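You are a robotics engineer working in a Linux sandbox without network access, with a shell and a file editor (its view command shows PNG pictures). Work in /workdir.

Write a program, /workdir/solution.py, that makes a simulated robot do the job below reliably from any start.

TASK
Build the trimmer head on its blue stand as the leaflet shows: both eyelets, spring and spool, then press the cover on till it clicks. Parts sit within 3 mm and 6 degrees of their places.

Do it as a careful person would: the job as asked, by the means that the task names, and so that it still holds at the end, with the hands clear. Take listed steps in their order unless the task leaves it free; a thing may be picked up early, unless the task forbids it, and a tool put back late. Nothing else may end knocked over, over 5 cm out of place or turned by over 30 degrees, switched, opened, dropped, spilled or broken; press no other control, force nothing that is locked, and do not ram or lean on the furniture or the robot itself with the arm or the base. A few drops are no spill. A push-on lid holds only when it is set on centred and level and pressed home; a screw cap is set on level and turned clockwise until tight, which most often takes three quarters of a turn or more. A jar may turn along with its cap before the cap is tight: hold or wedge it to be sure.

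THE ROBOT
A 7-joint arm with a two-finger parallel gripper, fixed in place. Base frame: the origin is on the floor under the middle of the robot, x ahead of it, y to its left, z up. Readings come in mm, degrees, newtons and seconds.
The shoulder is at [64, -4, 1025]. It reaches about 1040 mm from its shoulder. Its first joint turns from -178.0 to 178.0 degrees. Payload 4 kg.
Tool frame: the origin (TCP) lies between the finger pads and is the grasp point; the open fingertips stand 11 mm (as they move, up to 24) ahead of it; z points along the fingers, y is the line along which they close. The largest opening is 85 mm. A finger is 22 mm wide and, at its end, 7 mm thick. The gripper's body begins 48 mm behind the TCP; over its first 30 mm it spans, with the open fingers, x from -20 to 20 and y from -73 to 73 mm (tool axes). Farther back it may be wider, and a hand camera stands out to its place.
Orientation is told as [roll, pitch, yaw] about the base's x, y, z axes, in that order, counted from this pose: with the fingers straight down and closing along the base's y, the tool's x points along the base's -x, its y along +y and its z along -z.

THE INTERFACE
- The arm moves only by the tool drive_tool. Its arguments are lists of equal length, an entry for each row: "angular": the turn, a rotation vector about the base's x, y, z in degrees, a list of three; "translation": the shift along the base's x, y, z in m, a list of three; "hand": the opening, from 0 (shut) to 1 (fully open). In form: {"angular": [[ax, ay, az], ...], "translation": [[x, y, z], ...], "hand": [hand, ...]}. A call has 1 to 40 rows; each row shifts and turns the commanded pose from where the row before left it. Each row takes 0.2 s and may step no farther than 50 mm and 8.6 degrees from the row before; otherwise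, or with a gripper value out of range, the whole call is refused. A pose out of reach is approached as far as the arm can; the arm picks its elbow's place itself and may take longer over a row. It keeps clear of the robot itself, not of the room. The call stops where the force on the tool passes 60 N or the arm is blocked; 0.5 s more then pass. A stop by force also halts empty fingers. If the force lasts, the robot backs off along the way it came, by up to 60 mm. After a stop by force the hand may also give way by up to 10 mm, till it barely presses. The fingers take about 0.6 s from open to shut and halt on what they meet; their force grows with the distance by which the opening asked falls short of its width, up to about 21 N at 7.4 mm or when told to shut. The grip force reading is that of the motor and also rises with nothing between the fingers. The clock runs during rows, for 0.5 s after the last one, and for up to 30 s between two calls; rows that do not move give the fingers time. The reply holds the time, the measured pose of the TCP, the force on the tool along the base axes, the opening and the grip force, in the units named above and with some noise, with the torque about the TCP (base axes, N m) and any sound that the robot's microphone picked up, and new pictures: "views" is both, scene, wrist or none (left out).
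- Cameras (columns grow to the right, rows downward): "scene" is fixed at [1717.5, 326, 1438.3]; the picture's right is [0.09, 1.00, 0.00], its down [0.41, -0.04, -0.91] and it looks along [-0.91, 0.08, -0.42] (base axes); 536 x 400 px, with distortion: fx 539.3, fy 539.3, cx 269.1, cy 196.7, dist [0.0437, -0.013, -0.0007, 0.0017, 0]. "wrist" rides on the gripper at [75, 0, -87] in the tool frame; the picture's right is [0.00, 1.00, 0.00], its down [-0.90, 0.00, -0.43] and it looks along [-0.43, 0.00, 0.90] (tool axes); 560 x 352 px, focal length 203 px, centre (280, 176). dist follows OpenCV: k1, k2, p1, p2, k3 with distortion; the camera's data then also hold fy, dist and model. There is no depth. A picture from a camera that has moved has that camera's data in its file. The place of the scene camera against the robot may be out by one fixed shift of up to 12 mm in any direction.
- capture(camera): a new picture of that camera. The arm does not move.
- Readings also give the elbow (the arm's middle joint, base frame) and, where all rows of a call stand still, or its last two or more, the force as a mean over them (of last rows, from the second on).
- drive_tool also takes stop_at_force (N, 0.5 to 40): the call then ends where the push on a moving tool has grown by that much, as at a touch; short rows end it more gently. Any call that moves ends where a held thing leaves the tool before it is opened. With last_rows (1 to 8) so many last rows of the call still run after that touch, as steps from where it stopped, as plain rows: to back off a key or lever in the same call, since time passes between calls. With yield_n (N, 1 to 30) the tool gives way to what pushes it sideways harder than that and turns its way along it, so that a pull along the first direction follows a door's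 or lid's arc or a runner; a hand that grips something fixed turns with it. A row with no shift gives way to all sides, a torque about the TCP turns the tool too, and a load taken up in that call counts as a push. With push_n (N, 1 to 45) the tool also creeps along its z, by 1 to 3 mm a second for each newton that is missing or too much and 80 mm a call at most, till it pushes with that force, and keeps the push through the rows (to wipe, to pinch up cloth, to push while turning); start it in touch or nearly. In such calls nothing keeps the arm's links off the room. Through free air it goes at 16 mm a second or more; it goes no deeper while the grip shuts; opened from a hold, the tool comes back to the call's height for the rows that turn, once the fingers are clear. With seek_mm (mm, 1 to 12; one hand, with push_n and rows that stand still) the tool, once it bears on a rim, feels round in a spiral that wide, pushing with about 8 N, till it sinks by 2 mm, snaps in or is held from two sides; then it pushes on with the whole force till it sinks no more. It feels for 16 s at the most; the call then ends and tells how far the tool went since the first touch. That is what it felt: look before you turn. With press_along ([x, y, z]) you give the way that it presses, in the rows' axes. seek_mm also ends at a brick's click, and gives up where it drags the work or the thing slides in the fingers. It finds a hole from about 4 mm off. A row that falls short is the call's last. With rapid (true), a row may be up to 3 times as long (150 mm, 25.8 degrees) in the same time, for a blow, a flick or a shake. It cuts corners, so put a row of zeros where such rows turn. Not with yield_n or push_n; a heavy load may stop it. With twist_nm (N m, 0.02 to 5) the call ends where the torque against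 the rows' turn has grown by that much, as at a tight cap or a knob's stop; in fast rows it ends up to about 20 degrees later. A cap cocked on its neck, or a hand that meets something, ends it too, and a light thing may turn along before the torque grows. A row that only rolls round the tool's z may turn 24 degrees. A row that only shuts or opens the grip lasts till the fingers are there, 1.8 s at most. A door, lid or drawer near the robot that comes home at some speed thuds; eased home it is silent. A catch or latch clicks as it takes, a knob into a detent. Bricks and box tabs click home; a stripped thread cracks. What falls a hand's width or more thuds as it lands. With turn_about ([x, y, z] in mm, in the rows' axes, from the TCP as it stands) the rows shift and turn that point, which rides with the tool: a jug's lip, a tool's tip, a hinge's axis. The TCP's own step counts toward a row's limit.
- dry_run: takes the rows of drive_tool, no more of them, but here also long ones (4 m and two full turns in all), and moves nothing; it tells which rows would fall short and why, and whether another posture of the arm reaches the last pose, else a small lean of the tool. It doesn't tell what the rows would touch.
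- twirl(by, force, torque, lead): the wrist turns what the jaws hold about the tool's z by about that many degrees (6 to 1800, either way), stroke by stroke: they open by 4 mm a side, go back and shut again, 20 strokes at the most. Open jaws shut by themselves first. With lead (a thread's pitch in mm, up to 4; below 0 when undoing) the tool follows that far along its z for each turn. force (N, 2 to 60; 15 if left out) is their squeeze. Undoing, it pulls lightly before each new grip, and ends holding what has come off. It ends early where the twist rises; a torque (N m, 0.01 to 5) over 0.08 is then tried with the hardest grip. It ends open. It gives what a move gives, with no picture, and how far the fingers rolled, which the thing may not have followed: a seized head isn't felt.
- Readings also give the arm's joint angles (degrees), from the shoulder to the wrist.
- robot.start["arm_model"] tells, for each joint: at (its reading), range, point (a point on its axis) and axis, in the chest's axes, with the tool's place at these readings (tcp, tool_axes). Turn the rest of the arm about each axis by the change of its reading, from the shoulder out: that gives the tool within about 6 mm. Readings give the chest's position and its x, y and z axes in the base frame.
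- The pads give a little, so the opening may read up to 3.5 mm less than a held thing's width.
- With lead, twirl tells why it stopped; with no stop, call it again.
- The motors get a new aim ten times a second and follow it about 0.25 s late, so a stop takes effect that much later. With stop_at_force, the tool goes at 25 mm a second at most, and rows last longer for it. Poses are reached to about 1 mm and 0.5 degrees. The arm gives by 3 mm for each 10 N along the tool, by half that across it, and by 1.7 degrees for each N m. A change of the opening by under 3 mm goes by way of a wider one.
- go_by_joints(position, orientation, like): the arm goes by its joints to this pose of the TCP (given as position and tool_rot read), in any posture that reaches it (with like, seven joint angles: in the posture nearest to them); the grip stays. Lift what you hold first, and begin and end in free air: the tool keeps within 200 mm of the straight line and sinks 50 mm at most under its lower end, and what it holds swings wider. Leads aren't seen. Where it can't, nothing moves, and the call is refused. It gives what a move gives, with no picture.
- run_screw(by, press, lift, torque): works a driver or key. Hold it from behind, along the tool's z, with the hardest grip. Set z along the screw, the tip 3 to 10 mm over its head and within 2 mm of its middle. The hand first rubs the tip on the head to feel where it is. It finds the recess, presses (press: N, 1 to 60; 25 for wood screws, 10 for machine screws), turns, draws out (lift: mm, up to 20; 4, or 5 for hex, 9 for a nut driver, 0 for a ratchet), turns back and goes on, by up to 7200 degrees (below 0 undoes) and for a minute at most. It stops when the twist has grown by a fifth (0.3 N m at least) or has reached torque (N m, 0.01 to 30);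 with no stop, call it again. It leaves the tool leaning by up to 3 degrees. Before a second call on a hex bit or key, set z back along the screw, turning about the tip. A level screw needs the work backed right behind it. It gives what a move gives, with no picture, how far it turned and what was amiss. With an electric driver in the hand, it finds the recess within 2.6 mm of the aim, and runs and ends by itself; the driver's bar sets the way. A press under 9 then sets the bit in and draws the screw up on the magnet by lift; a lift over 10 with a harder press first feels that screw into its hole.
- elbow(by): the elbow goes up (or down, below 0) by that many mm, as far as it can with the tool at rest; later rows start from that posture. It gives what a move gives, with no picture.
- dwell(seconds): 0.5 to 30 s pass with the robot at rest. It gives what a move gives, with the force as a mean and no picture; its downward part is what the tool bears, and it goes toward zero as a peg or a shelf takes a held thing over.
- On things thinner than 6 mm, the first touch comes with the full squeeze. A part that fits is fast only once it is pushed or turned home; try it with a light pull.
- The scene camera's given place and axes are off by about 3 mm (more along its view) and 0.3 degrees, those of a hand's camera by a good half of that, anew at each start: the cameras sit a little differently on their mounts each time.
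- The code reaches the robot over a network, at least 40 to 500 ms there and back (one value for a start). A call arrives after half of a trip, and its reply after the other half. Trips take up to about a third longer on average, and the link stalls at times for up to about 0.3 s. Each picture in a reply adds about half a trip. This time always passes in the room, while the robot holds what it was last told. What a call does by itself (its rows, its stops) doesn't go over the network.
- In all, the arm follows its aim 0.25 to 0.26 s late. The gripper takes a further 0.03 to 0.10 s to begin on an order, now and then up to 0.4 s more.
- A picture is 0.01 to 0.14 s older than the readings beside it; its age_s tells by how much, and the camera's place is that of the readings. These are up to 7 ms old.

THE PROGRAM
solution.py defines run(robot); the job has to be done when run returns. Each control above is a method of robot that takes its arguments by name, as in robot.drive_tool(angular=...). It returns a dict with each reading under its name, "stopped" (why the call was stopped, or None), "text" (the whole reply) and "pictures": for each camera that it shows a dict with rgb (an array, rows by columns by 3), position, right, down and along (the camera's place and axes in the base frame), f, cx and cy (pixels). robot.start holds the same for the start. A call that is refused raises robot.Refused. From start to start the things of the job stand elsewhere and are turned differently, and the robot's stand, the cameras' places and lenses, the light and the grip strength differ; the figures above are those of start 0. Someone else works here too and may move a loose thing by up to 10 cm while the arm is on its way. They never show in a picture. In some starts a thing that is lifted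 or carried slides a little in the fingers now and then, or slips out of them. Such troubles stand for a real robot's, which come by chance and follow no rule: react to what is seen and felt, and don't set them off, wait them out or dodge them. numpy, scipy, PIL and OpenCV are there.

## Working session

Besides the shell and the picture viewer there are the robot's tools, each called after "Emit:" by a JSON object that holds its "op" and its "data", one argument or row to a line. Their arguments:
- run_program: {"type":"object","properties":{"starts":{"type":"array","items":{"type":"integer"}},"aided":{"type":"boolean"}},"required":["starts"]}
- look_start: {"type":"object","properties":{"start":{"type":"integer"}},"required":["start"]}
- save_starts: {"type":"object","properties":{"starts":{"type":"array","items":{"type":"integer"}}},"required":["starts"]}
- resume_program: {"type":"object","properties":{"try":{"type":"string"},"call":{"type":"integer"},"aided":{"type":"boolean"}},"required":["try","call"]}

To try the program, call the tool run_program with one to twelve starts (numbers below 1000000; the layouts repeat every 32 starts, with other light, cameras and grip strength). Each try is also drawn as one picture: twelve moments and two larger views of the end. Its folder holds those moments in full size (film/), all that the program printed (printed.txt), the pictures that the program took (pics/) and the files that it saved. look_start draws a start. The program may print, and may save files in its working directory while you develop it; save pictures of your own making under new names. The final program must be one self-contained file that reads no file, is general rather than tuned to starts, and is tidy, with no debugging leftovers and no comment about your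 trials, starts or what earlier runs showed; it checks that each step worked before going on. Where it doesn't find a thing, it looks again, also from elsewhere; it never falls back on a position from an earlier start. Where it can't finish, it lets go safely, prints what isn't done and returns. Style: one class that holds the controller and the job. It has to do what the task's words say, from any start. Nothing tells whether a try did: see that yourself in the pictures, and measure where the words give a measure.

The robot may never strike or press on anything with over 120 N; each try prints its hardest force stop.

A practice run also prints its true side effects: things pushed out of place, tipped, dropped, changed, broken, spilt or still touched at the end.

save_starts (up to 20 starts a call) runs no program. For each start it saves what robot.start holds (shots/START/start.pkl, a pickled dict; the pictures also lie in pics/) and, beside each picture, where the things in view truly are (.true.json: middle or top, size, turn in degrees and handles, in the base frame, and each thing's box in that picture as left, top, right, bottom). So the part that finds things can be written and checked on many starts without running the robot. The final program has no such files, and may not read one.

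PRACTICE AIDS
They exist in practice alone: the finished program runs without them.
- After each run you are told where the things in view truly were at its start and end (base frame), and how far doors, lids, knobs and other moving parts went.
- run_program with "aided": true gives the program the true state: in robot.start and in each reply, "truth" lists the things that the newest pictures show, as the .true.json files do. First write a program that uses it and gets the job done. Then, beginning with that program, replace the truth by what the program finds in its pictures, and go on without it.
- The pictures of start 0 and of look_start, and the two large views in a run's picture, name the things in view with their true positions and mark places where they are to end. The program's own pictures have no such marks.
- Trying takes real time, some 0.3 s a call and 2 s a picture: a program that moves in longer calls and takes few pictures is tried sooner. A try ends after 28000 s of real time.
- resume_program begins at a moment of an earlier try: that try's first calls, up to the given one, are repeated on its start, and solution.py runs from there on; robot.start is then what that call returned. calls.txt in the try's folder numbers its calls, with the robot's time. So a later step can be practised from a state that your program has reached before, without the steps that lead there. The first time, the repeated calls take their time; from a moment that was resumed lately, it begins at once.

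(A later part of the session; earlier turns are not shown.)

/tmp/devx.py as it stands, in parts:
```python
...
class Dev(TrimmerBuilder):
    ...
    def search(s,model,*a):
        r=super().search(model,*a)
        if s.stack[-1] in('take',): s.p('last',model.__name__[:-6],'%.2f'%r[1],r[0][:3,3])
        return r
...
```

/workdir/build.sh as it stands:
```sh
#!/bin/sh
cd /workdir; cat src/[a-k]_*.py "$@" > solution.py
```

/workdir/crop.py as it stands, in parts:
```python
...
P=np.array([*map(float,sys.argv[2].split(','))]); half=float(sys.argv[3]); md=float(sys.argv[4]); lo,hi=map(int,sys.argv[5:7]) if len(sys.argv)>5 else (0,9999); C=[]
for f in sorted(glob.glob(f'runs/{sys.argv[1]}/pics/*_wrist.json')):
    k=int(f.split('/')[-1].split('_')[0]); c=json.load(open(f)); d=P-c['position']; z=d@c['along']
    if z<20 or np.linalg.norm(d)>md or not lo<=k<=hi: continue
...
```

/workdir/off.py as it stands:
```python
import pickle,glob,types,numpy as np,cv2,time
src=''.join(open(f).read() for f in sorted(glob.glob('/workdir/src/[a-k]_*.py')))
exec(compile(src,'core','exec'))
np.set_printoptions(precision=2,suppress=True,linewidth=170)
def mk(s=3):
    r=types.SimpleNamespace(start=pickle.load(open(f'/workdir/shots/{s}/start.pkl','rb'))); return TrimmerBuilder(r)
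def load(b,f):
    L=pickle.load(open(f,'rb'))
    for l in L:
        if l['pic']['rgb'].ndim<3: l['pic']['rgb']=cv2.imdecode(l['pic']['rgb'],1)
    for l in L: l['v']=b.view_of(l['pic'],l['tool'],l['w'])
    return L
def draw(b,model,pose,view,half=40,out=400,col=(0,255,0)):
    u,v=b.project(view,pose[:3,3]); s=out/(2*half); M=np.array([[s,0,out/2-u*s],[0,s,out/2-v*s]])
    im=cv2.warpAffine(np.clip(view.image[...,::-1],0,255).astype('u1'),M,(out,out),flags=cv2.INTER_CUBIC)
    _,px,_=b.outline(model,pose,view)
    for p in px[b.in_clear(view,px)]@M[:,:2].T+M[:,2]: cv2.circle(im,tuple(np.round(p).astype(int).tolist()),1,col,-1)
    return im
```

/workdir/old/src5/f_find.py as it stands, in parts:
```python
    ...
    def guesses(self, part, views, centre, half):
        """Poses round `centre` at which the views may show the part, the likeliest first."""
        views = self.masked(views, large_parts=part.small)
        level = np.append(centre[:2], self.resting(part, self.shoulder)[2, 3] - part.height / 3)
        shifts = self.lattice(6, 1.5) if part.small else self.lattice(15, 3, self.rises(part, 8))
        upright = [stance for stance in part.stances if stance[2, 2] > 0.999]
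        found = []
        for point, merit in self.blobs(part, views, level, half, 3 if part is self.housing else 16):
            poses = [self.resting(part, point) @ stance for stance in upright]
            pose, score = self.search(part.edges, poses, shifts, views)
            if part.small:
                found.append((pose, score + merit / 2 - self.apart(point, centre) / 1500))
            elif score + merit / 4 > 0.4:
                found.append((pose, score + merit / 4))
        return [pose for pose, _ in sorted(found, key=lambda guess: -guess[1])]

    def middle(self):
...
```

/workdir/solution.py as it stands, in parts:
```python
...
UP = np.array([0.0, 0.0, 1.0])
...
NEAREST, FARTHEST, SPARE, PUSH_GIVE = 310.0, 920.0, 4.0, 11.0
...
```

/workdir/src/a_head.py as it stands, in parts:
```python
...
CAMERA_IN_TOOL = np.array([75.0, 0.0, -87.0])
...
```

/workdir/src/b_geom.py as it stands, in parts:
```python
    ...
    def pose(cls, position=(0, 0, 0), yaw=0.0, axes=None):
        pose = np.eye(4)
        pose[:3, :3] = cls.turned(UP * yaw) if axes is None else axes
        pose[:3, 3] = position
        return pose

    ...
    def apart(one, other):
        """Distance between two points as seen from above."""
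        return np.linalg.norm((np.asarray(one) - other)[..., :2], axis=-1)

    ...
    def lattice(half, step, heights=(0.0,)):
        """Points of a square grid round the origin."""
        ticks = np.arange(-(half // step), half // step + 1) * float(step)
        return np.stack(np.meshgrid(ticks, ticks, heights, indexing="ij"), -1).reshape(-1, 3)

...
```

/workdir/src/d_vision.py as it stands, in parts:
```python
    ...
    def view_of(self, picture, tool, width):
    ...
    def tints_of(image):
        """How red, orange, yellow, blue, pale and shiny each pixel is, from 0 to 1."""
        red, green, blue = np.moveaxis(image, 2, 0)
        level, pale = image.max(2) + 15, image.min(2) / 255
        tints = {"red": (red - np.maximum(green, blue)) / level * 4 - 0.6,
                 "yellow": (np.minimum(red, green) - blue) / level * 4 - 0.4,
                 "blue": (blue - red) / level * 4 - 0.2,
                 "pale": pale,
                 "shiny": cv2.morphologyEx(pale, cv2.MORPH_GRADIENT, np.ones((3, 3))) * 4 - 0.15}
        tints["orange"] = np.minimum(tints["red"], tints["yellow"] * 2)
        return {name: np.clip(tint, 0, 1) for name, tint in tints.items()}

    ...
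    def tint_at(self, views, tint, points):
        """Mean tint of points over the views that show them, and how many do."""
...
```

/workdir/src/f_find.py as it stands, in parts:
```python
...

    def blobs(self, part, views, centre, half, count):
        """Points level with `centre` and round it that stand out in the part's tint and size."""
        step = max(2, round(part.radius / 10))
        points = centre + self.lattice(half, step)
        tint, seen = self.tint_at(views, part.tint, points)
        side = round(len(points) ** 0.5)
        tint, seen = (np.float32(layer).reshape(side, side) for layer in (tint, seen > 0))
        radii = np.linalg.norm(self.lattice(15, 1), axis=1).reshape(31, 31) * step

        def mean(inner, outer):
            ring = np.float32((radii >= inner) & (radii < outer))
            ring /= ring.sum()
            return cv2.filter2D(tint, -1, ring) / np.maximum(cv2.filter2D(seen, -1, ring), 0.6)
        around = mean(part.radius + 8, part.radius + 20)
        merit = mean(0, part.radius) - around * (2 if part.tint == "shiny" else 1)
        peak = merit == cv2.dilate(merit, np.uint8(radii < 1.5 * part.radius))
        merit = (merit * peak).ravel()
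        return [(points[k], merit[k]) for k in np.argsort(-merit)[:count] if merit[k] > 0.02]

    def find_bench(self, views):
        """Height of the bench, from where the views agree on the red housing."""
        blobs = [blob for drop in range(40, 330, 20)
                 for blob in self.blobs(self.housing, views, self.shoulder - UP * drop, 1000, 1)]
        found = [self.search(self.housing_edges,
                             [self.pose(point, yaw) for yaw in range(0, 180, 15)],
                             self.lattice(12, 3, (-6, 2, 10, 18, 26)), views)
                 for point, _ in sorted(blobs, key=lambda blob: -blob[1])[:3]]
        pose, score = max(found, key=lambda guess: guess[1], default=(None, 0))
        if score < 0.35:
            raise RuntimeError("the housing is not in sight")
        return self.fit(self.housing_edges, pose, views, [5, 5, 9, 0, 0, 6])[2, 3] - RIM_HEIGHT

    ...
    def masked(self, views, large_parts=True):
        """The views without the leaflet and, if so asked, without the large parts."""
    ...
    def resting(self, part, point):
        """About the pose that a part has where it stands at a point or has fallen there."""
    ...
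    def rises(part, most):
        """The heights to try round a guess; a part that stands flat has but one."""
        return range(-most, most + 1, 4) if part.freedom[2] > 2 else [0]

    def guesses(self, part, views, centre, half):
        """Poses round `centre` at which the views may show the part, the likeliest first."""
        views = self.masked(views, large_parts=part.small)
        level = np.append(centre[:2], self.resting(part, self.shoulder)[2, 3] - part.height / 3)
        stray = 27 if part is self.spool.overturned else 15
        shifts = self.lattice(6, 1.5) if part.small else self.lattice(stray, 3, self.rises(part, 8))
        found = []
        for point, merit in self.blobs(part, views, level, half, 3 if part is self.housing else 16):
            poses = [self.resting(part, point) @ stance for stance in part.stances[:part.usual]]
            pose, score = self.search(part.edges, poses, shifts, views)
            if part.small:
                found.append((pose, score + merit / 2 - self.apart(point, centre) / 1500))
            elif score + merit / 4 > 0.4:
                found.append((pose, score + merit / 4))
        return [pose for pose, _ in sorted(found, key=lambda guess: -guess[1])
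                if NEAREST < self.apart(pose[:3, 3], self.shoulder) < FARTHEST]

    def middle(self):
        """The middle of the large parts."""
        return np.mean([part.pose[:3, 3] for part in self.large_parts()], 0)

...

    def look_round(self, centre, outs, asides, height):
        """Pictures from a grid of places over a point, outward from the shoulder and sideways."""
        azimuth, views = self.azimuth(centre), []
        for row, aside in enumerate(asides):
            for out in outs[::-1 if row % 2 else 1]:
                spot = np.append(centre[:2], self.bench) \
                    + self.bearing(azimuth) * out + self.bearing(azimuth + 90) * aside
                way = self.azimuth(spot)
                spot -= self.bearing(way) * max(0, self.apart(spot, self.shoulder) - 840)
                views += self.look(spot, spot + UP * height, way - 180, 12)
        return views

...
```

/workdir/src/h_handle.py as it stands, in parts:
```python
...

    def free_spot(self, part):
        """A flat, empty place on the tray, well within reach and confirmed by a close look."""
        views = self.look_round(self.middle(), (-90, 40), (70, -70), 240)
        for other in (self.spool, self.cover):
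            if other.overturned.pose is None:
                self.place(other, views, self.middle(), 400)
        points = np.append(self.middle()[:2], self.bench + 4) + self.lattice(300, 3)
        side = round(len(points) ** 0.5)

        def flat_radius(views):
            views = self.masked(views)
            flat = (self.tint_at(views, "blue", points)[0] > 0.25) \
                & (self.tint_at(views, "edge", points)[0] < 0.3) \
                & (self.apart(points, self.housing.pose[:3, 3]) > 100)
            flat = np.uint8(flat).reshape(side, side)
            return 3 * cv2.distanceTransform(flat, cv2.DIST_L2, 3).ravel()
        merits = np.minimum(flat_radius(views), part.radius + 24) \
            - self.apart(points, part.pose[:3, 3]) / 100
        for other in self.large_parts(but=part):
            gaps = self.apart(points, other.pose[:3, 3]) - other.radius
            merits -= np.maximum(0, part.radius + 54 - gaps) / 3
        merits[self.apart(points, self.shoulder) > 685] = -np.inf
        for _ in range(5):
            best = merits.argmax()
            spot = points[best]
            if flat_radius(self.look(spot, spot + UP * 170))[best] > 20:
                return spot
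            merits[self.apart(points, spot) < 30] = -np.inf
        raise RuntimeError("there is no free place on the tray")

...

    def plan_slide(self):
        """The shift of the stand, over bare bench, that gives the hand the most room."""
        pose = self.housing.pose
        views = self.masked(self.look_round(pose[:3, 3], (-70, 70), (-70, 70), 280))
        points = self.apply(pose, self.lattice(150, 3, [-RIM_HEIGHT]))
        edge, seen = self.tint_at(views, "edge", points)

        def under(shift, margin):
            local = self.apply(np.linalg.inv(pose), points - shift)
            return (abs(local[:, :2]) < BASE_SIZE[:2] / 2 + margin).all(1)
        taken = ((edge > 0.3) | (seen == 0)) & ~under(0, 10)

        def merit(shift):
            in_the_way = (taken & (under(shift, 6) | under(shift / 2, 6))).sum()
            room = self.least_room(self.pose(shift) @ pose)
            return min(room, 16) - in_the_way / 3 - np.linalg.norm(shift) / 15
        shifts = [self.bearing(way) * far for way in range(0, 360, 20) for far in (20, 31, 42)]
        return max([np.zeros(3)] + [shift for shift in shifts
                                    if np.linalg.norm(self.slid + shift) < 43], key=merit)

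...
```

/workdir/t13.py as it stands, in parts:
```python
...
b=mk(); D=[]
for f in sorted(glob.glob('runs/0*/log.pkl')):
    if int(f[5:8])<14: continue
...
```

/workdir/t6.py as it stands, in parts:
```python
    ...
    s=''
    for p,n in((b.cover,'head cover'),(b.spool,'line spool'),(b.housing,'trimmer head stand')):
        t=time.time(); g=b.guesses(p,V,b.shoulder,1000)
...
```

View /workdir/v/a.png

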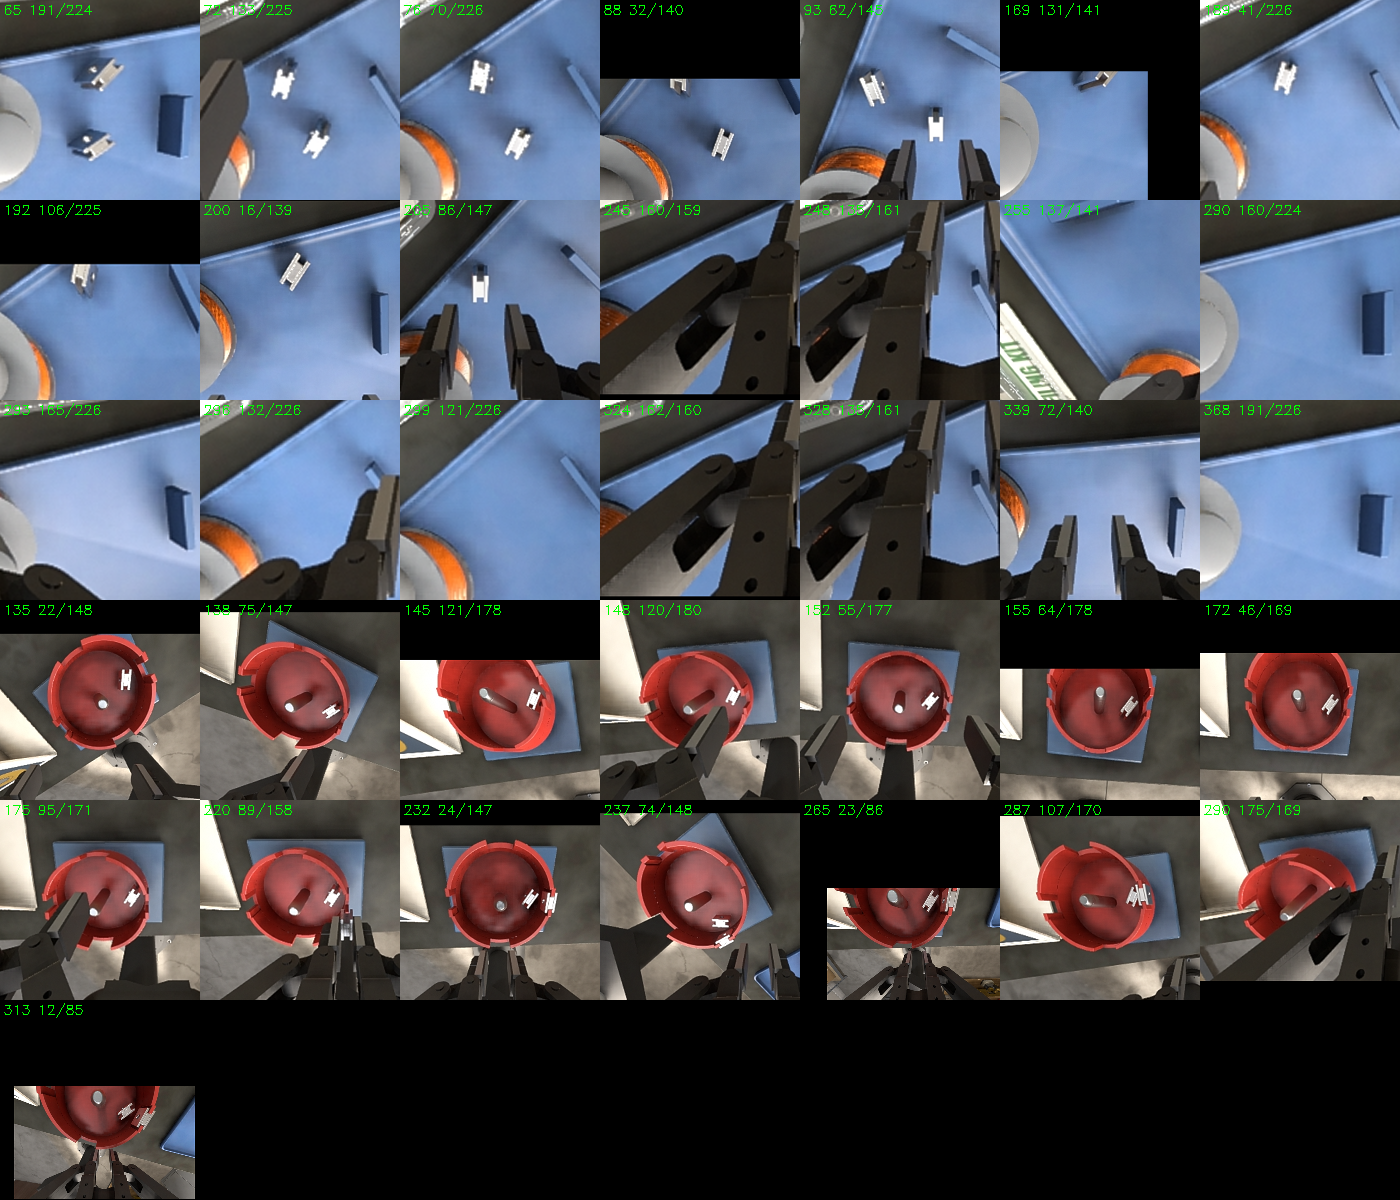

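Emit:
{"op": "save_starts", "data": {
  "starts": [16,17,18,19,20,21,22,23,24,25,26,27,28,29,30,31]
}}

```text
shots/16: start.pkl, pics/000_scene.true.json, pics/000_wrist.true.json
shots/17: start.pkl, pics/000_scene.true.json, pics/000_wrist.true.json
shots/18: start.pkl, pics/000_scene.true.json, pics/000_wrist.true.json
shots/19: start.pkl, pics/000_scene.true.json, pics/000_wrist.true.json
shots/20: start.pkl, pics/000_scene.true.json, pics/000_wrist.true.json
shots/21: start.pkl, pics/000_scene.true.json, pics/000_wrist.true.json
shots/22: start.pkl, pics/000_scene.true.json, pics/000_wrist.true.json
shots/23: start.pkl, pics/000_scene.true.json, pics/000_wrist.true.json
shots/24: start.pkl, pics/000_scene.true.json, pics/000_wrist.true.json
shots/25: start.pkl, pics/000_scene.true.json, pics/000_wrist.true.json
shots/26: start.pkl, pics/000_scene.true.json, pics/000_wrist.true.json
shots/27: start.pkl, pics/000_scene.true.json, pics/000_wrist.true.json
shots/28: start.pkl, pics/000_scene.true.json, pics/000_wrist.true.json
shots/29: start.pkl, pics/000_scene.true.json, pics/000_wrist.true.json
shots/30: start.pkl, pics/000_scene.true.json, pics/000_wrist.true.json
shots/31: start.pkl, pics/000_scene.true.json, pics/000_wrist.true.json
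```

```bash
cd /workdir && grep -h "slipped" runs/*/trace.txt runs/03[56]*/printed.txt | sort | uniq -c; ls runs/*/trace.txt | wc -l; grep -l -E "(eyelet|spring) slipped" runs/*/trace.txt; grep -h "Setback" runs/02[0-5]*/trace.txt runs/03[34]*/trace.txt runs/03[56]*/printed.txt | sort | uniq -c | sort -rn; sed -n 60,109p src/e_models.py
```

```text
      1  #15 c63 x the spool slipped out of the fingers
      1  #15 c64 x the spool slipped out of the fingers
      1  #15 c68 x the spool slipped out of the fingers
      2  #19 c73 x the cover slipped out of the fingers
      3  #19 c74 x the cover slipped out of the fingers
      2  #19 c75 x the cover slipped out of the fingers
      1  #19 c76 x the cover slipped out of the fingers
      1  #19 c78 x the cover slipped out of the fingers
      2  #19 c80 x the cover slipped out of the fingers
      1  #21 c82 x the spool slipped out of the fingers
      1  #25 c93 x the cover slipped out of the fingers
      1  #33 c147 x the spool slipped out of the fingers
      1  #33 c148 x the spool slipped out of the fingers
      1  #35 c152 x the spool slipped out of the fingers
      1  #44 c199 x the spool slipped out of the fingers
      1  #50 c211 x the spool slipped out of the fingers
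      1  #51 c234 x the spool slipped out of the fingers
      1  #56 c232 x the spool slipped out of the fingers
      1  #64 c273 x the spool slipped out of the fingers
      1  #67 c223 x the spool slipped out of the fingers
      1  #67 c230 x the spool slipped out of the fingers
      1  #67 c238 x the spool slipped out of the fingers
      1  #67 c239 x the spool slipped out of the fingers
      1  #67 c246 x the spool slipped out of the fingers
      1  #69 c317 x the spool slipped out of the fingers
      1  #71 c284 x the spool slipped out of the fingers
      1  #75 c314 x the spool slipped out of the fingers
      1  #83 c317 x the spool slipped out of the fingers
      1  #85 c320 x the spool slipped out of the fingers
      1  #86 c330 x the spool slipped out of the fingers
      1  #90 c345 x the spool slipped out of the fingers
     19 Setback: the cover slipped out of the fingers.
      1 Setback: the eyelet slipped out of the fingers.
     26 Setback: the spool slipped out of the fingers.
      1 While putting the part back, the cover slipped out of the fingers.
      1 While putting the part down, the cover slipped out of the fingers.
126
     15 Setback: the arm was stopped on its way.
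     14 Setback: the eyelet is not in sight.
      6 Setback: the spool slipped out of the fingers.
      5 Setback: the eyelet is no longer where it was.
      5 Setback: the cover slipped out of the fingers.
      3 Setback: the fingers did not close on the eyelet.
      1 Setback: the spring is not in sight.
      1 Setback: the eyelet slipped out of the fingers.
      1 Setback: the cover's tabs are not in sight.
      1 Setback: row 21 steps farther than a row can; nothing moved.
            body = (x < thick) & (y < long) & (z < 0) & (z > -EYELET_SIZE[2])
            return body & ((x > groove) | (y < web))
        return self.unhidden(self.mirrored(quarter), eye, solid, 20.0)

    def spring_edges(self, eye):
        edges = np.concatenate([self.arc(SPRING_RADIUS, -WIRE, 48),
                                self.arc(SPRING_RADIUS, 1 - SPRING_HEIGHT, 18)], 1)
        return self.unhidden(edges, eye, lambda x, y, z, radius:
                             (radius < SPRING_RADIUS + 0.5) & (z < -WIRE - 0.1), 25.0)

    def spool_edges(self, eye):
        edges = np.concatenate([self.arc(KNOB_RADIUS, 0, 36),
                                self.arc(FLANGE_RADIUS, -FLANGE_DROP, 72)], 1)
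        return self.unhidden(edges, eye, lambda x, y, z, radius:
                             (radius < KNOB_RADIUS + 3) & (z < -0.1), 50.0)

    def lying_spool_edges(self, eye):
        axes, top = self.turned([0, LYING_TILT, 0]), DRUM_HALF + FLANGE_DROP
        eye = eye @ axes
        edges = [self.arc(FLANGE_RADIUS, side * z, 40)
                 for side in (1, -1) for z in (DRUM_HALF, DRUM_HALF - FLANGE_THICKNESS)]
        edges += [self.arc(BORE_RADIUS, -DRUM_HALF, 20), self.arc(KNOB_RADIUS + 1, top, 30)]
        for side in (82, -82):
            flank = self.bearing(self.heading(eye) + side)
            edges += [self.line(flank * radius + UP * low, flank * radius + UP * high, 8)
                      for radius, low, high in ((KNOB_RADIUS + 1.5, DRUM_HALF, top),
                                                (FLANGE_RADIUS - 2, -DRUM_HALF, DRUM_HALF))]

        def solid(_x, _y, z, radius):
            wound = abs(z) < DRUM_HALF - FLANGE_THICKNESS + 0.1
            drum = (radius < FLANGE_RADIUS - 0.2 - 2.3 * wound) & (abs(z) < DRUM_HALF - 0.1)
            return drum | ((radius < KNOB_RADIUS + 0.5) & (z > 0) & (z < top - 0.1))
        return self.unhidden(np.concatenate(edges, 1), eye, solid, 90.0) @ axes.T

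    def upturned_cover_edges(self, eye):
        edges = np.concatenate([self.arc(DISC_RADIUS, 0, 64), self.arc(HOLE_RADIUS, 0, 48),
                                self.arc(HOLE_RADIUS, TAB_LENGTH - COVER_HEIGHT, 24)], 1)
        return self.unhidden(edges, eye, lambda x, y, z, radius:
                             (radius > HOLE_RADIUS + 0.1) & (z < -0.1), 40.0)

    def cover_edges(self, eye):
        edges = np.concatenate([self.arc(HOLE_RADIUS, 0, 48), self.arc(COLLAR_RADIUS, 0, 24),
                                self.arc(DISC_RADIUS, -DISC_DROP, 90)], 1)
        return self.unhidden(edges, eye, lambda x, y, z, radius:
                             (radius < COLLAR_RADIUS + 3) & (z < -0.1), 40.0)

    def board_edges(self, _eye):
        foot, top = np.array([BOARD_HALF, 0, 0]), np.array([BOARD_HALF, BOARD_LEAN, BOARD_HEIGHT])
        corners = [foot, top, top * [-1, 1, 1], -foot]
        return np.concatenate([self.line(corners[k - 1], corners[k], 25) for k in range(4)], 1)
```

```bash
cd /workdir && grep -B2 "Setback: the arm was stopped" runs/02[0-5]*/trace.txt runs/03[34]*/trace.txt | grep " stop " | cut -c1-260; grep -c "eyelet is not in sight" runs/02[0-5]*/trace.txt runs/03[34]*/trace.txt | grep -v ":0"; python - <<'E'
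import json
t=json.load(open('/workdir/shots/28/pics/000_scene.true.json')); print(type(t)); print(t[:2] if isinstance(t,list) else str(t)[:600])
E
```

```text
runs/020_start101/trace.txt-   #5 c20 stop [576.2 265.4 927.4] F [-0.5, -0.5, -0.4] w 85.3 out of reach, approached as far as the arm can: row 3 (row 3: joint 1 at its end (1 is at the shoulder); short by 12.0 mm and 7.0 degrees)
runs/020_start101/trace.txt-  #5 c21 stop [576.4 262.9 949.9] F [-0.8, 0.1, -0.2] w 85.3 out of reach, approached as far as the arm can: row 1 (row 1: joint 1 at its end (1 is at the shoulder); short by 11.0 mm and 1.0 degrees)
runs/020_start101/trace.txt-  #5 c22 stop [576.4 262.3 967.7] F [-0.4, -0.8, 0.4] w 85.3 out of reach, approached as far as the arm can: row 1 (row 1: joint 1 at its end (1 is at the shoulder); short by 9.0 mm and 0.0 degrees)
runs/020_start101/trace.txt-  #5 c23 stop [575.6 260.3 981. ] F [-0.6, -0.9, 0.3] w 85.3 out of reach, approached as far as the arm can: row 1 (row 1: joint 1 at its end (1 is at the shoulder); short by 15.0 mm and 0.0 degrees)
runs/020_start101/trace.txt-  #5 c24 stop [576.9 259.4 987.6] F [-1.1, -0.5, 0.1] w 85.3 out of reach, approached as far as the arm can: row 1 (row 1: joint 1 at its end (1 is at the shoulder); short by 17.0 mm and 0.0 degrees)
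runs/020_start101/trace.txt-  #5 c25 stop [578.3 258.1 997.6] F [0.7, 1.1, 0.4] w 85.3 out of reach, approached as far as the arm can: row 1 (row 1: joint 1 at its end (1 is at the shoulder); short by 9.0 mm and 1.0 degrees)
runs/020_start105/trace.txt-   #4 c16 stop [ 228.6  436.7 1124.6] F [0.1, -0.6, 0.5] w 85.1 out of reach, approached as far as the arm can: row 1 (row 1: joint 1 at its end (1 is at the shoulder); short by 29.0 mm and 3.0 degrees)
runs/020_start105/trace.txt-  #4 c17 stop [ 218.8  439.9 1127.2] F [-0.3, 0.2, 0.9] w 85.1 out of reach, approached as far as the arm can: row 1 (row 1: joint 1 at its end (1 is at the shoulder); short by 22.0 mm and 3.0 degrees)
runs/020_start105/trace.txt-  #4 c18 stop [ 217.1  441.5 1128.1] F [0.5, 1.0, 0.2] w 85.1 out of reach, approached as far as the arm can: row 1 (row 1: joint 1 at its end (1 is at the shoulder); short by 19.0 mm and 2.0 degrees)
runs/020_start105/trace.txt-  #4 c19 stop [ 212.9  443.5 1129.2] F [-1.0, 1.1, -0.2] w 85.1 out of reach, approached as far as the arm can: row 1 (row 1: joint 1 at its end (1 is at the shoulder); short by 22.0 mm and 3.0 degrees)
runs/020_start105/trace.txt-  #4 c20 stop [ 203.   445.6 1130.7] F [0.6, 0.2, 0.4] w 85.1 out of reach, approached as far as the arm can: row 1 (row 1: joint 1 at its end (1 is at the shoulder); short by 21.0 mm and 2.0 degrees)
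runs/020_start105/trace.txt-  #4 c21 stop [ 202.3  446.1 1130.7] F [-0.3, 0.2, 1.0] w 85.1 out of reach, approached as far as the arm can: row 1 (row 1: joint 1 at its end (1 is at the shoulder); short by 27.0 mm and 2.0 degrees)
<class 'dict'>
{'time_s': 0.0, 'things': [{'name': 'trimmer head stand', 'centre': [296.0, 517.0, 846.0], 'size': [150.0, 120.0, 93.0], 'yaw': 93.0, 'tilt': 0, 'foot_top_z': [800.0, 893.0], 'box': [255, 177, 322, 236]}, {'name': 'line eyelet', 'centre': [312.0, 347.0, 809.0], 'size': [10.0, 20.0, 18.0], 'yaw': 1.0, 'tilt': 0, 'foot_top_z': [800.0, 818.0], 'box': [212, 208, 222, 216]}, {'name': 'line eyelet', 'centre': [645.0, 278.0, 813.0], 'size': [10.0, 20.0, 18.0], 'yaw': -69.0, 'tilt': 0, 'foot_top_z': [804.0, 822.0], 'box': [131, 311, 139, 327]}, {'name': 'feed spring', 'centre': [597.0, 306.0, 815.0], 
```

```bash
cd /workdir && cat > mk2.py <<'E'
# sets of the eight look_round views, with the true places of the small parts
from off import *
import json,os
b=mk(); D=[]
def things(st):
    T=[]
    for f in glob.glob(f'shots/{st%32}/pics/*.true.json'): T+=json.load(open(f))['things']
    return [t for t in T if 'centre' in t]
def uniq(T):
    o=[]
    for t in T:
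        if not any(u['name']==t['name'] and np.linalg.norm(np.subtract(u['centre'],t['centre']))<5 for u in o): o.append(t)
    return o
def large(T):
    P={}
    for t in T:
        for n,k,up in (('stand','housing',36),('spool','spool',30.5),('head cover','cover',18)):
            if n in t['name'] and 'grease' not in t['name']: P[k]=b.pose(np.add(t['centre'],(0,0,up)),t['yaw'])
        if 'leaflet' in t['name']: P['board']=t
    return P
seen=set()
for f in sorted(glob.glob('runs/0*/log.pkl'),reverse=True):
    if int(f[5:8])<19: continue
    st=int(f.split('start')[1].split('/')[0]); L=pickle.load(open(f,'rb')); k=0
    while k<len(L):
        g=[]
        while k<len(L) and L[k]['name'].endswith('look_round') and 'free_spot' not in L[k]['name'] and 'plan_slide' not in L[k]['name']: g.append(L[k]); k+=1
        k+=not g
        if len(g)==8 and (st,round(g[0]['w']/40)) not in seen and g[0]['poses']['housing'] is not None:
            seen.add((st,round(g[0]['w']/40)))
            T=uniq([t for l in g for t in (l['truth'] or []) if ('eyelet' in t['name'] or 'spring' in t['name']) and t['centre'][2]<820 and t['tilt']<10])
            if T: D.append(dict(f=f,g=[{q:l[q] for q in('pic','tool','w')} for l in g],fix=g[0]['fix'],bench=g[0]['bench'],board=g[0]['board'],poses=g[-1]['poses'],T=T))
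print(len(D))
for d in sorted(glob.glob('runs/03[56]_*')):
    st=int(d.split('start')[1]); T=uniq(things(st)); fs=sorted(glob.glob(d+'/pics/*_wrist.json')); C=[json.load(open(f)) for f in fs]
    hi=[1036<c['position'][2]<1046 and c['along'][2]<-.96 for c in C]; k=0;n=0
    while k<len(C)-8 and n<(3 if st==28 else 1):
        if all(hi[k:k+8]) and not (k+8<len(C) and hi[k+8]):
            g=[]
            for f,c in zip(fs[k:k+8],C[k:k+8]):
                cam=np.stack([c['right'],c['down'],c['along']],1); ax=Rotation.from_matrix(cam@np.array([[0,1,0],[-.9,0,-.43],[-.43,0,.9]])).as_matrix()
                g.append(dict(pic=dict(c,rgb=cv2.imencode('.png',cv2.imread(f[:-4]+'png')[...,::-1].copy())[1]),tool=b.pose(np.array(c['position'])-ax@CAMERA_IN_TOOL,axes=ax),w=85 if n==0 else 20))
            P=large(T); S=[t for t in T if 'eyelet' in t['name'] or 'spring' in t['name']]
            if n: S=[t for t in S if t['centre'][0]==645]+[dict(name='feed spring',centre=[609,278,815])]
            D.append(dict(f=d,g=g,fix=np.zeros(6),bench=800,board=None,poses=P,T=S)); n+=1; k+=8
        else: k+=1
print(len(D)); pickle.dump(D,open('small.pkl','wb'))
E
python mk2.py; cat > t19.py <<'E'
from off import *
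import sys
b=mk(); D=pickle.load(open('small.pkl','rb'))
def setup(d):
    b.camera_fix=d['fix']; b.bench=d['bench']; b.board=d['board']
    for n in('housing','spool','cover'): getattr(b,n).pose=d['poses'].get(n)
    return [b.view_of(dict(l['pic'],rgb=cv2.imdecode(l['pic']['rgb'],1)),l['tool'],l['w']) for l in d['g']]
if __name__=='__main__':
    O=[]
    for d in D:
        V=b.masked(setup(d)); c=np.append(b.middle()[:2],b.bench+16); pts=c+b.lattice(450,2); side=round(len(pts)**.5); M={}
        for v in V:
            p=v.tints['pale']; v.tints['hat']=cv2.morphologyEx(p,cv2.MORPH_TOPHAT,np.ones((15,15)))
        for t in('shiny','pale','hat'):
            a,seen=b.tint_at(V,t,pts); M[t]=np.float16(a).reshape(side,side)
        M['seen']=np.uint8(seen).reshape(side,side); O.append((d['f'],c,M,d['T']))
    pickle.dump(O,open('/tmp/maps.pkl','wb'))
E
time python t19.py
```

```text
48
70
real	1m12.001s
user	1m44.166s
sys	0m1.818s
```

```bash
cd /workdir && cat > t20.py <<'E'
from off import *
b=mk(); O=pickle.load(open('/tmp/maps.pkl','rb')); pts0=b.lattice(450,2)
radii=np.linalg.norm(b.lattice(15,1),axis=1).reshape(31,31)*2
def run(tint,rin,r0,r1,k,nms,kind):
    R=[]
    for f,c,M,T in O:
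        t=np.float32(M[tint]); seen=np.float32(M['seen']>0); R_=11.2 if kind=='eyelet' else 10.7
        def mean(i,o):
            ring=np.float32((radii>=i)&(radii<o)); ring/=ring.sum()
            return cv2.filter2D(t,-1,ring)/np.maximum(cv2.filter2D(seen,-1,ring),.6)
        me=mean(0,rin)-k*mean(r0,r1); pk=me==cv2.dilate(me,np.uint8(radii<nms)); me=(me*pk).ravel(); P=pts0+c
        idx=np.argsort(-me)[:200]; idx=idx[me[idx]>.02]; d=b.apart(P[idx],b.shoulder); idx=idx[(d>310)&(d<920)]
        for t_ in T:
            if kind in t_['name']:
                d=b.apart(P[idx],np.array(t_['centre'],float)); j=np.flatnonzero(d<7.5); R.append((j[0] if len(j) else 999,f))
    r=np.array([x[0] for x in R]); return 'n%d'%len(r),[(r>=n).sum() for n in(8,16,32,64,200)],[(x[1][5:18],int(x[0])) for x in R if x[0]>=32][:5]
for kind in('eyelet','spring'):
  for a in [('shiny',11.2,19,31,2,17),('shiny',11.2,19,31,1,17),('shiny',11.2,15,21,1,12),('shiny',11.2,15,21,2,12),('shiny',11.2,14,19,1.5,12),('hat',11.2,15,21,1,12),('hat',11.2,15,21,2,12),('hat',9,14,19,2,12),('pale',9,14,19,1,12),('pale',11.2,14,19,1,12)]:
    print(kind,a,*run(*a,kind))
E
python t20.py | sed 's/np.int64//g'
```

```text
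eyelet ('shiny', 11.2, 19, 31, 2, 17) n130 [(9), (5), (5), (5), (4)] [('025_start228/', 999), ('035_start21', 999), ('036_start1014', 999), ('036_start28', 999), ('036_start28', 79)]
eyelet ('shiny', 11.2, 19, 31, 1, 17) n130 [(10), (6), (3), (3), (3)] [('026_start4/lo', 999), ('035_start21', 999), ('036_start1014', 999)]
eyelet ('shiny', 11.2, 15, 21, 1, 12) n130 [(5), (2), (1), (1), (1)] [('035_start21', 999)]
eyelet ('shiny', 11.2, 15, 21, 2, 12) n130 [(6), (1), (1), (1), (1)] [('035_start21', 999)]
eyelet ('shiny', 11.2, 14, 19, 1.5, 12) n130 [(5), (1), (1), (1), (1)] [('035_start21', 999)]
eyelet ('hat', 11.2, 15, 21, 1, 12) n130 [(4), (0), (0), (0), (0)] []
eyelet ('hat', 11.2, 15, 21, 2, 12) n130 [(1), (0), (0), (0), (0)] []
eyelet ('hat', 9, 14, 19, 2, 12) n130 [(1), (1), (1), (1), (1)] [('036_start28', 999)]
eyelet ('pale', 9, 14, 19, 1, 12) n130 [(17), (4), (1), (0), (0)] [('026_start8/lo', 45)]
eyelet ('pale', 11.2, 14, 19, 1, 12) n130 [(27), (7), (2), (1), (1)] [('026_start8/lo', 51), ('036_start28', 999)]
spring ('shiny', 11.2, 19, 31, 2, 17) n70 [(1), (0), (0), (0), (0)] []
spring ('shiny', 11.2, 19, 31, 1, 17) n70 [(2), (0), (0), (0), (0)] []
spring ('shiny', 11.2, 15, 21, 1, 12) n70 [(5), (3), (2), (2), (2)] [('034_start296/', 999), ('026_start9/lo', 999)]
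spring ('shiny', 11.2, 15, 21, 2, 12) n70 [(25), (10), (6), (5), (4)] [('034_start296/', 999), ('026_start9/lo', 999), ('026_start8/lo', 999), ('025_start105/', 77), ('020_start99/l', 57)]
spring ('shiny', 11.2, 14, 19, 1.5, 12) n70 [(30), (17), (8), (6), (4)] [('034_start296/', 69), ('026_start9/lo', 47), ('026_start8/lo', 999), ('025_start168/', 999), ('025_start105/', 999)]
spring ('hat', 11.2, 15, 21, 1, 12) n70 [(13), (3), (2), (1), (1)] [('020_start96/l', 999), ('035_start24', 34)]
spring ('hat', 11.2, 15, 21, 2, 12) n70 [(17), (1), (1), (0), (0)] [('035_start24', 35)]
spring ('hat', 9, 14, 19, 2, 12) n70 [(61), (30), (21), (16), (16)] [('034_start296/', 999), ('034_start289/', 999), ('033_start271/', 999), ('033_start261/', 35), ('026_start9/lo', 999)]
spring ('pale', 9, 14, 19, 1, 12) n70 [(68), (54), (35), (28), (27)] [('034_start301/', 999), ('034_start296/', 999), ('034_start289/', 999), ('033_start268/', 37), ('033_start263/', 999)]
spring ('pale', 11.2, 14, 19, 1, 12) n70 [(46), (26), (8), (3), (2)] [('026_start8/lo', 999), ('026_start2/lo', 33), ('025_start162/', 51), ('020_start98/l', 37), ('035_start24', 999)]
```

```bash
cd /workdir && cat > t21.py <<'E'
from t19 import *
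O=pickle.load(open('/tmp/maps.pkl','rb')); pts0=b.lattice(450,2)
radii=np.linalg.norm(b.lattice(15,1),axis=1).reshape(31,31)*2
h=int(sys.argv[1]); R=[]
for d,(f,c,M,T) in list(zip(D,O))[h::2]:
    V=b.masked(setup(d)); t=np.float32(M['hat']); seen=np.float32(M['seen']>0)
    def mean(i,o):
        ring=np.float32((radii>=i)&(radii<o)); ring/=ring.sum()
        return cv2.filter2D(t,-1,ring)/np.maximum(cv2.filter2D(seen,-1,ring),.6)
    me=mean(0,11.2)-1.5*mean(16,23); pk=me==cv2.dilate(me,np.uint8(radii<12)); me=(me*pk).ravel(); P=pts0+c
    idx=np.argsort(-me)[:200]; idx=idx[me[idx]>.01]; dd=b.apart(P[idx],b.shoulder); idx=idx[(dd>310)&(dd<920)][:30]
    for part in (b.eyelet,b.spring):
        rows=[]
        for k in idx:
            pose,sc=b.search(part.edges,[b.resting(part,P[k])@s for s in part.stances],b.lattice(7.5,1.5),V)
            rows.append((*pose[:2,3],sc,me[k],b.apart(P[k],c)))
        R.append((f,part.name,np.array(rows),[t_['centre'] for t_ in T if part.name in t_['name']]))
pickle.dump(R,open(f'/tmp/rank{h}.pkl','wb'))
E
export OMP_NUM_THREADS=1 OPENBLAS_NUM_THREADS=1; time (python t21.py 0 & python t21.py 1; wait); cat > t22.py <<'E'
import pickle,numpy as np
R=pickle.load(open('/tmp/rank0.pkl','rb'))+pickle.load(open('/tmp/rank1.pkl','rb'))
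for kind in('eyelet','spring'):
  for wm in(0,.5,1,2):
   for wd in(1e9,3000,1500):
    r=[]
    for f,n,A,T in R:
        if n!=kind: continue
        A=A[np.argsort(-(A[:,2]+wm*A[:,3]-A[:,4]/wd))]
        good=[np.hypot(*(A[:,:2]-t[:2]).T)<8 for t in T]; anyg=np.any(good,0) if T else None
        for g in good: r.append(((~anyg[:g.argmax()]).sum() if g.any() else 99,f[5:18]))
    q=np.array([x[0] for x in r]); print(kind,wm,wd,len(q),[int((q>=n).sum()) for n in(1,2,4,9,30)],[(int(a),f) for a,f in r if a>=4][:4])
E
python t22.py
```

```text
eyelet 0 1000000000.0 130 [83, 49, 30, 8, 1] [(4, '034_start292/'), (9, '033_start271/'), (4, '033_start261/'), (4, '025_start204/')]
eyelet 0 3000 130 [58, 29, 13, 4, 1] [(4, '034_start292/'), (5, '033_start271/'), (4, '033_start261/'), (8, '036_start26')]
eyelet 0 1500 130 [43, 16, 5, 3, 1] [(4, '033_start261/'), (99, '036_start26'), (6, '035_start19'), (15, '036_start2040')]
eyelet 0.5 1000000000.0 130 [50, 29, 9, 4, 1] [(6, '036_start26'), (99, '036_start26'), (7, '036_start28'), (5, '036_start30')]
eyelet 0.5 3000 130 [28, 10, 4, 3, 1] [(99, '036_start26'), (5, '035_start19'), (12, '036_start2040'), (12, '036_start2040')]
eyelet 0.5 1500 130 [20, 7, 3, 3, 1] [(99, '036_start26'), (10, '036_start2040'), (10, '036_start2040')]
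eyelet 1 1000000000.0 130 [44, 20, 6, 3, 1] [(99, '036_start26'), (6, '036_start28'), (6, '020_start111/'), (7, '035_start19')]
eyelet 1 3000 130 [23, 7, 4, 1, 1] [(99, '036_start26'), (5, '035_start19'), (6, '036_start2040'), (6, '036_start2040')]
eyelet 1 1500 130 [11, 5, 3, 1, 1] [(99, '036_start26'), (6, '036_start2040'), (6, '036_start2040')]
eyelet 2 1000000000.0 130 [47, 21, 6, 1, 1] [(99, '036_start26'), (4, '020_start111/'), (4, '035_start19'), (4, '036_start2040')]
eyelet 2 3000 130 [31, 9, 4, 1, 1] [(99, '036_start26'), (4, '035_start19'), (4, '036_start2040'), (4, '036_start2040')]
eyelet 2 1500 130 [22, 8, 3, 1, 1] [(99, '036_start26'), (4, '036_start2040'), (4, '036_start2040')]
spring 0 1000000000.0 70 [4, 1, 0, 0, 0] []
spring 0 3000 70 [4, 1, 0, 0, 0] []
spring 0 1500 70 [5, 1, 0, 0, 0] []
spring 0.5 1000000000.0 70 [5, 1, 0, 0, 0] []
spring 0.5 3000 70 [3, 1, 0, 0, 0] []
spring 0.5 1500 70 [3, 1, 0, 0, 0] []
spring 1 1000000000.0 70 [6, 1, 0, 0, 0] []
spring 1 3000 70 [5, 1, 0, 0, 0] []
spring 1 1500 70 [5, 1, 0, 0, 0] []
spring 2 1000000000.0 70 [21, 3, 1, 0, 0] [(6, '025_start162/')]
spring 2 3000 70 [18, 3, 1, 0, 0] [(5, '025_start162/')]
spring 2 1500 70 [16, 3, 1, 0, 0] [(4, '025_start162/')]
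real	4m18.715s
user	8m22.249s
sys	0m5.163s
```

```bash
cd /workdir && sed -n 68,80p runs/036_start27/calls.txt | tr '\n' ';'; ./build.sh src/dev.py && cp solution.py /tmp/dev_old.py && python - <<'E'
def sub(p,a,b):
    s=open(p).read(); assert s.count(a)==1,a
    open(p,'w').write(s.replace(a,b))
sub('src/d_vision.py','''cv2.morphologyEx(pale, cv2.MORPH_GRADIENT, np.ones((3, 3))) * 4 - 0.15}''','''cv2.morphologyEx(pale, cv2.MORPH_TOPHAT, np.ones((15, 15))) * 2}''')
sub('src/f_find.py','''        around = mean(part.radius + 8, part.radius + 20)
        merit = mean(0, part.radius) - around * (2 if part.tint == "shiny" else 1)
        peak = merit == cv2.dilate(merit, np.uint8(radii < 1.5 * part.radius))
''','''        around = 1.5 * mean(16, 23) if part.small else mean(part.radius + 8, part.radius + 20)
        merit = mean(0, part.radius) - around
        peak = merit == cv2.dilate(merit, np.uint8(radii < 1.5 * part.radius - 4))
''')
sub('src/f_find.py','''        shifts = self.lattice(6, 1.5) if part.small else self.lattice(stray, 3, self.rises(part, 8))
        found = []
        for point, merit in self.blobs(part, views, level, half, 3 if part is self.housing else 16):
            poses''','''        shifts = self.lattice(8, 1.5) if part.small else self.lattice(stray, 3, self.rises(part, 8))
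        blobs = [blob for blob in self.blobs(part, views, level, half)
                 if NEAREST < self.apart(blob[0], self.shoulder) < FARTHEST]
        found = []
        for point, merit in blobs[:30 if part.small else 3 if part is self.housing else 16]:
            poses''')
sub('src/f_find.py','''        return [pose for pose, _ in sorted(found, key=lambda guess: -guess[1])
                if NEAREST < self.apart(pose[:3, 3], self.shoulder) < FARTHEST]
''','''        return [pose for pose, _ in sorted(found, key=lambda guess: -guess[1])]
''')
sub('src/f_find.py','''    def blobs(self, part, views, centre, half, count):
        """Points level with `centre` and round it that stand out in the part's tint and size."""''','''    def blobs(self, part, views, centre, half):
        """Points level with `centre` that stand out in the part's tint and size, plainest first."""''')
sub('src/f_find.py','''        return [(points[k], merit[k]) for k in np.argsort(-merit)[:count] if merit[k] > 0.02]''','''        return [(points[k], merit[k]) for k in np.argsort(-merit)[:np.sum(merit > 0.02)]]''')
sub('src/f_find.py','self.shoulder - UP * drop, 1000, 1)]','self.shoulder - UP * drop, 1000)[:1]]')
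E
grep -n "shiny" src/[a-k]_*.py
```

```text
68 143.5 s drive_tool;69 144.4 s drive_tool;70 147.9 s drive_tool;71 149.0 s drive_tool;72 151.6 s drive_tool;73 152.5 s drive_tool;74 153.9 s drive_tool;75 155.1 s drive_tool;76 157.2 s drive_tool;77 158.5 s drive_tool;78 159.8 s drive_tool;79 161.6 s drive_tool;80 163.0 s drive_tool;src/a_head.py:69:            "eyelet", self.eyelet_edges, "shiny", [(11.2, 0), (11.2, -EYELET_SIZE[2])],
src/a_head.py:78:            "spring", self.spring_edges, "shiny",
src/d_vision.py:34:        """How red, orange, yellow, blue, pale and shiny each pixel is, from 0 to 1."""
src/d_vision.py:41:                 "shiny": cv2.morphologyEx(pale, cv2.MORPH_TOPHAT, np.ones((15, 15))) * 2}
```

Emit:
{"op": "run_program", "data": {
  "starts": [27,4104,30],
  "aided": true
}}

```text
start 27: the program ran to its end; ended at 700 s after 354 calls; force stops 0; side effects: none; picture: runs/038_start27/film.png
truly, at the start (base frame, mm): trimmer head stand middle [413.0, 403.0, 846.0], turned -47.0 degrees; line eyelet middle [676.0, 240.0, 813.0], turned 77.0 degrees; line eyelet middle [713.0, 274.0, 813.0], turned 91.0 degrees; feed spring middle [674.0, 53.0, 811.0], turned 1.0 degrees; line spool middle [626.0, 321.0, 835.0], turned -59.0 degrees; head cover middle [782.0, 116.0, 822.0], turned -142.0 degrees
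truly, at the end (base frame, mm): trimmer head stand middle [413.0, 403.0, 846.0], turned -47.0 degrees; line eyelet middle [449.0, 365.0, 873.0], turned 133.0 degrees; line eyelet middle [377.0, 441.0, 873.0], turned 133.0 degrees; line spool middle [412.0, 403.0, 881.0], turned -90.0 degrees; head cover middle [413.0, 403.0, 885.0], turned -47.0 degrees; trimmer head leaflet middle [231.0, 680.0, 933.0], turned -48.0 degrees; tuning screwdriver middle [390.0, 786.0, 803.0], turned -50.0 degrees; file handle middle [714.0, 486.0, 814.0], turned -48.0 degrees; filing kit lid middle [728.0, 441.0, 826.0], turned to -0.0 degrees (shut 0.0, open 120.0); filing kit pack middle [728.0, 442.0, 808.0], turned -47.0 degrees
truly, parts that move: filing kit lid turns from 0 (shut) to 120 (open) degrees: -0 at the start, -0 to -0 on the way, -0 at the end; left guide roller turns from -36000 (shut) to 36000 (open) degrees: -36000 at the start, -36000 to -36000 on the way, -36000 at the end; right guide roller turns from -36000 (shut) to 36000 (open) degrees: -36000 at the start, -36000 to -36000 on the way, -36000 at the end
Setback: the spool slipped out of the fingers. Setback: the cover slipped out of the fingers. done 5 calls 352 pics 82 real 839 j3 68 F 4

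start 4104: the program ran to its end; ended at 531 s after 261 calls; force stops 0; side effects: none; picture: runs/038_start4104/film.png
truly, at the start (base frame, mm): trimmer head stand middle [440.0, 422.0, 846.0], turned 135.0 degrees; line eyelet middle [646.0, 199.0, 813.0], turned 118.0 degrees; line eyelet middle [342.0, 378.0, 809.0], turned -115.0 degrees; feed spring middle [615.0, 73.0, 815.0], turned -23.0 degrees; line spool middle [578.0, 228.0, 835.0], turned -39.0 degrees; head cover middle [749.0, -10.0, 818.0], turned -52.0 degrees; trimmer head leaflet middle [170.0, 612.0, 933.0], turned -48.0 degrees
truly, at the end (base frame, mm): trimmer head stand middle [440.0, 422.0, 846.0], turned 135.0 degrees; line eyelet middle [477.0, 385.0, 873.0], turned 135.0 degrees; line eyelet middle [404.0, 459.0, 873.0], turned -45.0 degrees; line spool middle [440.0, 421.0, 881.0], turned -24.0 degrees; head cover middle [440.0, 422.0, 885.0], turned -46.0 degrees; file handle middle [678.0, 450.0, 814.0], turned -48.0 degrees; trimmer head leaflet middle [170.0, 612.0, 933.0], turned -48.0 degrees; filing kit lid middle [693.0, 406.0, 826.0], turned to -0.0 degrees (shut 0.0, open 120.0); tuning screwdriver middle [355.0, 750.0, 803.0], turned -50.0 degrees; filing kit pack middle [693.0, 406.0, 808.0], turned -48.0 degrees; round file middle [729.0, 430.0, 812.0], turned 133.0 degrees; round file middle [735.0, 435.0, 812.0], turned 132.0 degrees; flat file middle [745.0, 436.0, 817.0], turned -48.0 degrees; left guide roller middle [745.0, 386.0, 809.0], turned to -36000.0 degrees (shut -36000.0, open 36000.0); depth gauge middle [732.0, 357.0, 805.0], turned -45.0 degrees; roller guide middle [754.0, 375.0, 808.0], turned -48.0 degrees
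truly, parts that move: filing kit lid turns from 0 (shut) to 120 (open) degrees: -0 at the start, -0 to -0 on the way, -0 at the end; left guide roller turns from -36000 (shut) to 36000 (open) degrees: -36000 at the start, -36000 to -36000 on the way, -36000 at the end; right guide roller turns from -36000 (shut) to 36000 (open) degrees: -36000 at the start, -36000 to -36000 on the way, -36000 at the end
 done 5 calls 261 pics 52 real 657 j3 50 F 4

start 30: the program ran to its end; ended at 666 s after 369 calls; force stops 0; side effects: none; picture: runs/038_start30/film.png
truly, at the start (base frame, mm): trimmer head stand middle [446.0, 394.0, 846.0], turned -57.0 degrees; line eyelet middle [466.0, 224.0, 809.0], turned 12.0 degrees; line eyelet middle [400.0, 228.0, 809.0], turned -36.0 degrees; feed spring middle [686.0, 186.0, 815.0], turned 69.0 degrees; line spool middle [606.0, 231.0, 835.0], turned -134.0 degrees; head cover middle [751.0, 85.0, 823.0], turned -29.0 degrees; trimmer head leaflet middle [218.0, 632.0, 933.0], turned -42.0 degrees
truly, at the end (base frame, mm): trimmer head stand middle [470.0, 395.0, 846.0], turned -56.0 degrees; line eyelet middle [499.0, 352.0, 873.0], turned -56.0 degrees; line eyelet middle [441.0, 438.0, 873.0], turned -57.0 degrees; line spool middle [469.0, 394.0, 881.0], turned -116.0 degrees; head cover middle [470.0, 395.0, 885.0], turned -56.0 degrees; file handle middle [678.0, 450.0, 814.0], turned -48.0 degrees; filing kit lid middle [693.0, 406.0, 826.0], turned to -0.0 degrees (shut 0.0, open 120.0); filing kit pack middle [693.0, 406.0, 808.0], turned -48.0 degrees; round file middle [729.0, 430.0, 812.0], turned 133.0 degrees; round file middle [735.0, 435.0, 812.0], turned 132.0 degrees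; flat file middle [745.0, 436.0, 817.0], turned -48.0 degrees; trimmer head leaflet middle [218.0, 632.0, 933.0], turned -42.0 degrees; depth gauge middle [732.0, 357.0, 805.0], turned -45.0 degrees; roller guide middle [754.0, 375.0, 808.0], turned -48.0 degrees; tuning screwdriver middle [355.0, 750.0, 803.0], turned -50.0 degrees; blue head parts tray middle [640.0, 166.0, 810.0], turned -33.0 degrees
truly, parts that move: filing kit lid turns from 0 (shut) to 120 (open) degrees: -0 at the start, -0 to -0 on the way, -0 at the end; left guide roller turns from -36000 (shut) to 36000 (open) degrees: -36000 at the start, -36000 to -36000 on the way, -36000 at the end; right guide roller turns from -36000 (shut) to 36000 (open) degrees: -36000 at the start, -36000 to -36000 on the way, -36000 at the end
Setback: the cover slipped out of the fingers. done 5 calls 368 pics 78 real 830 j3 73 F 14
```

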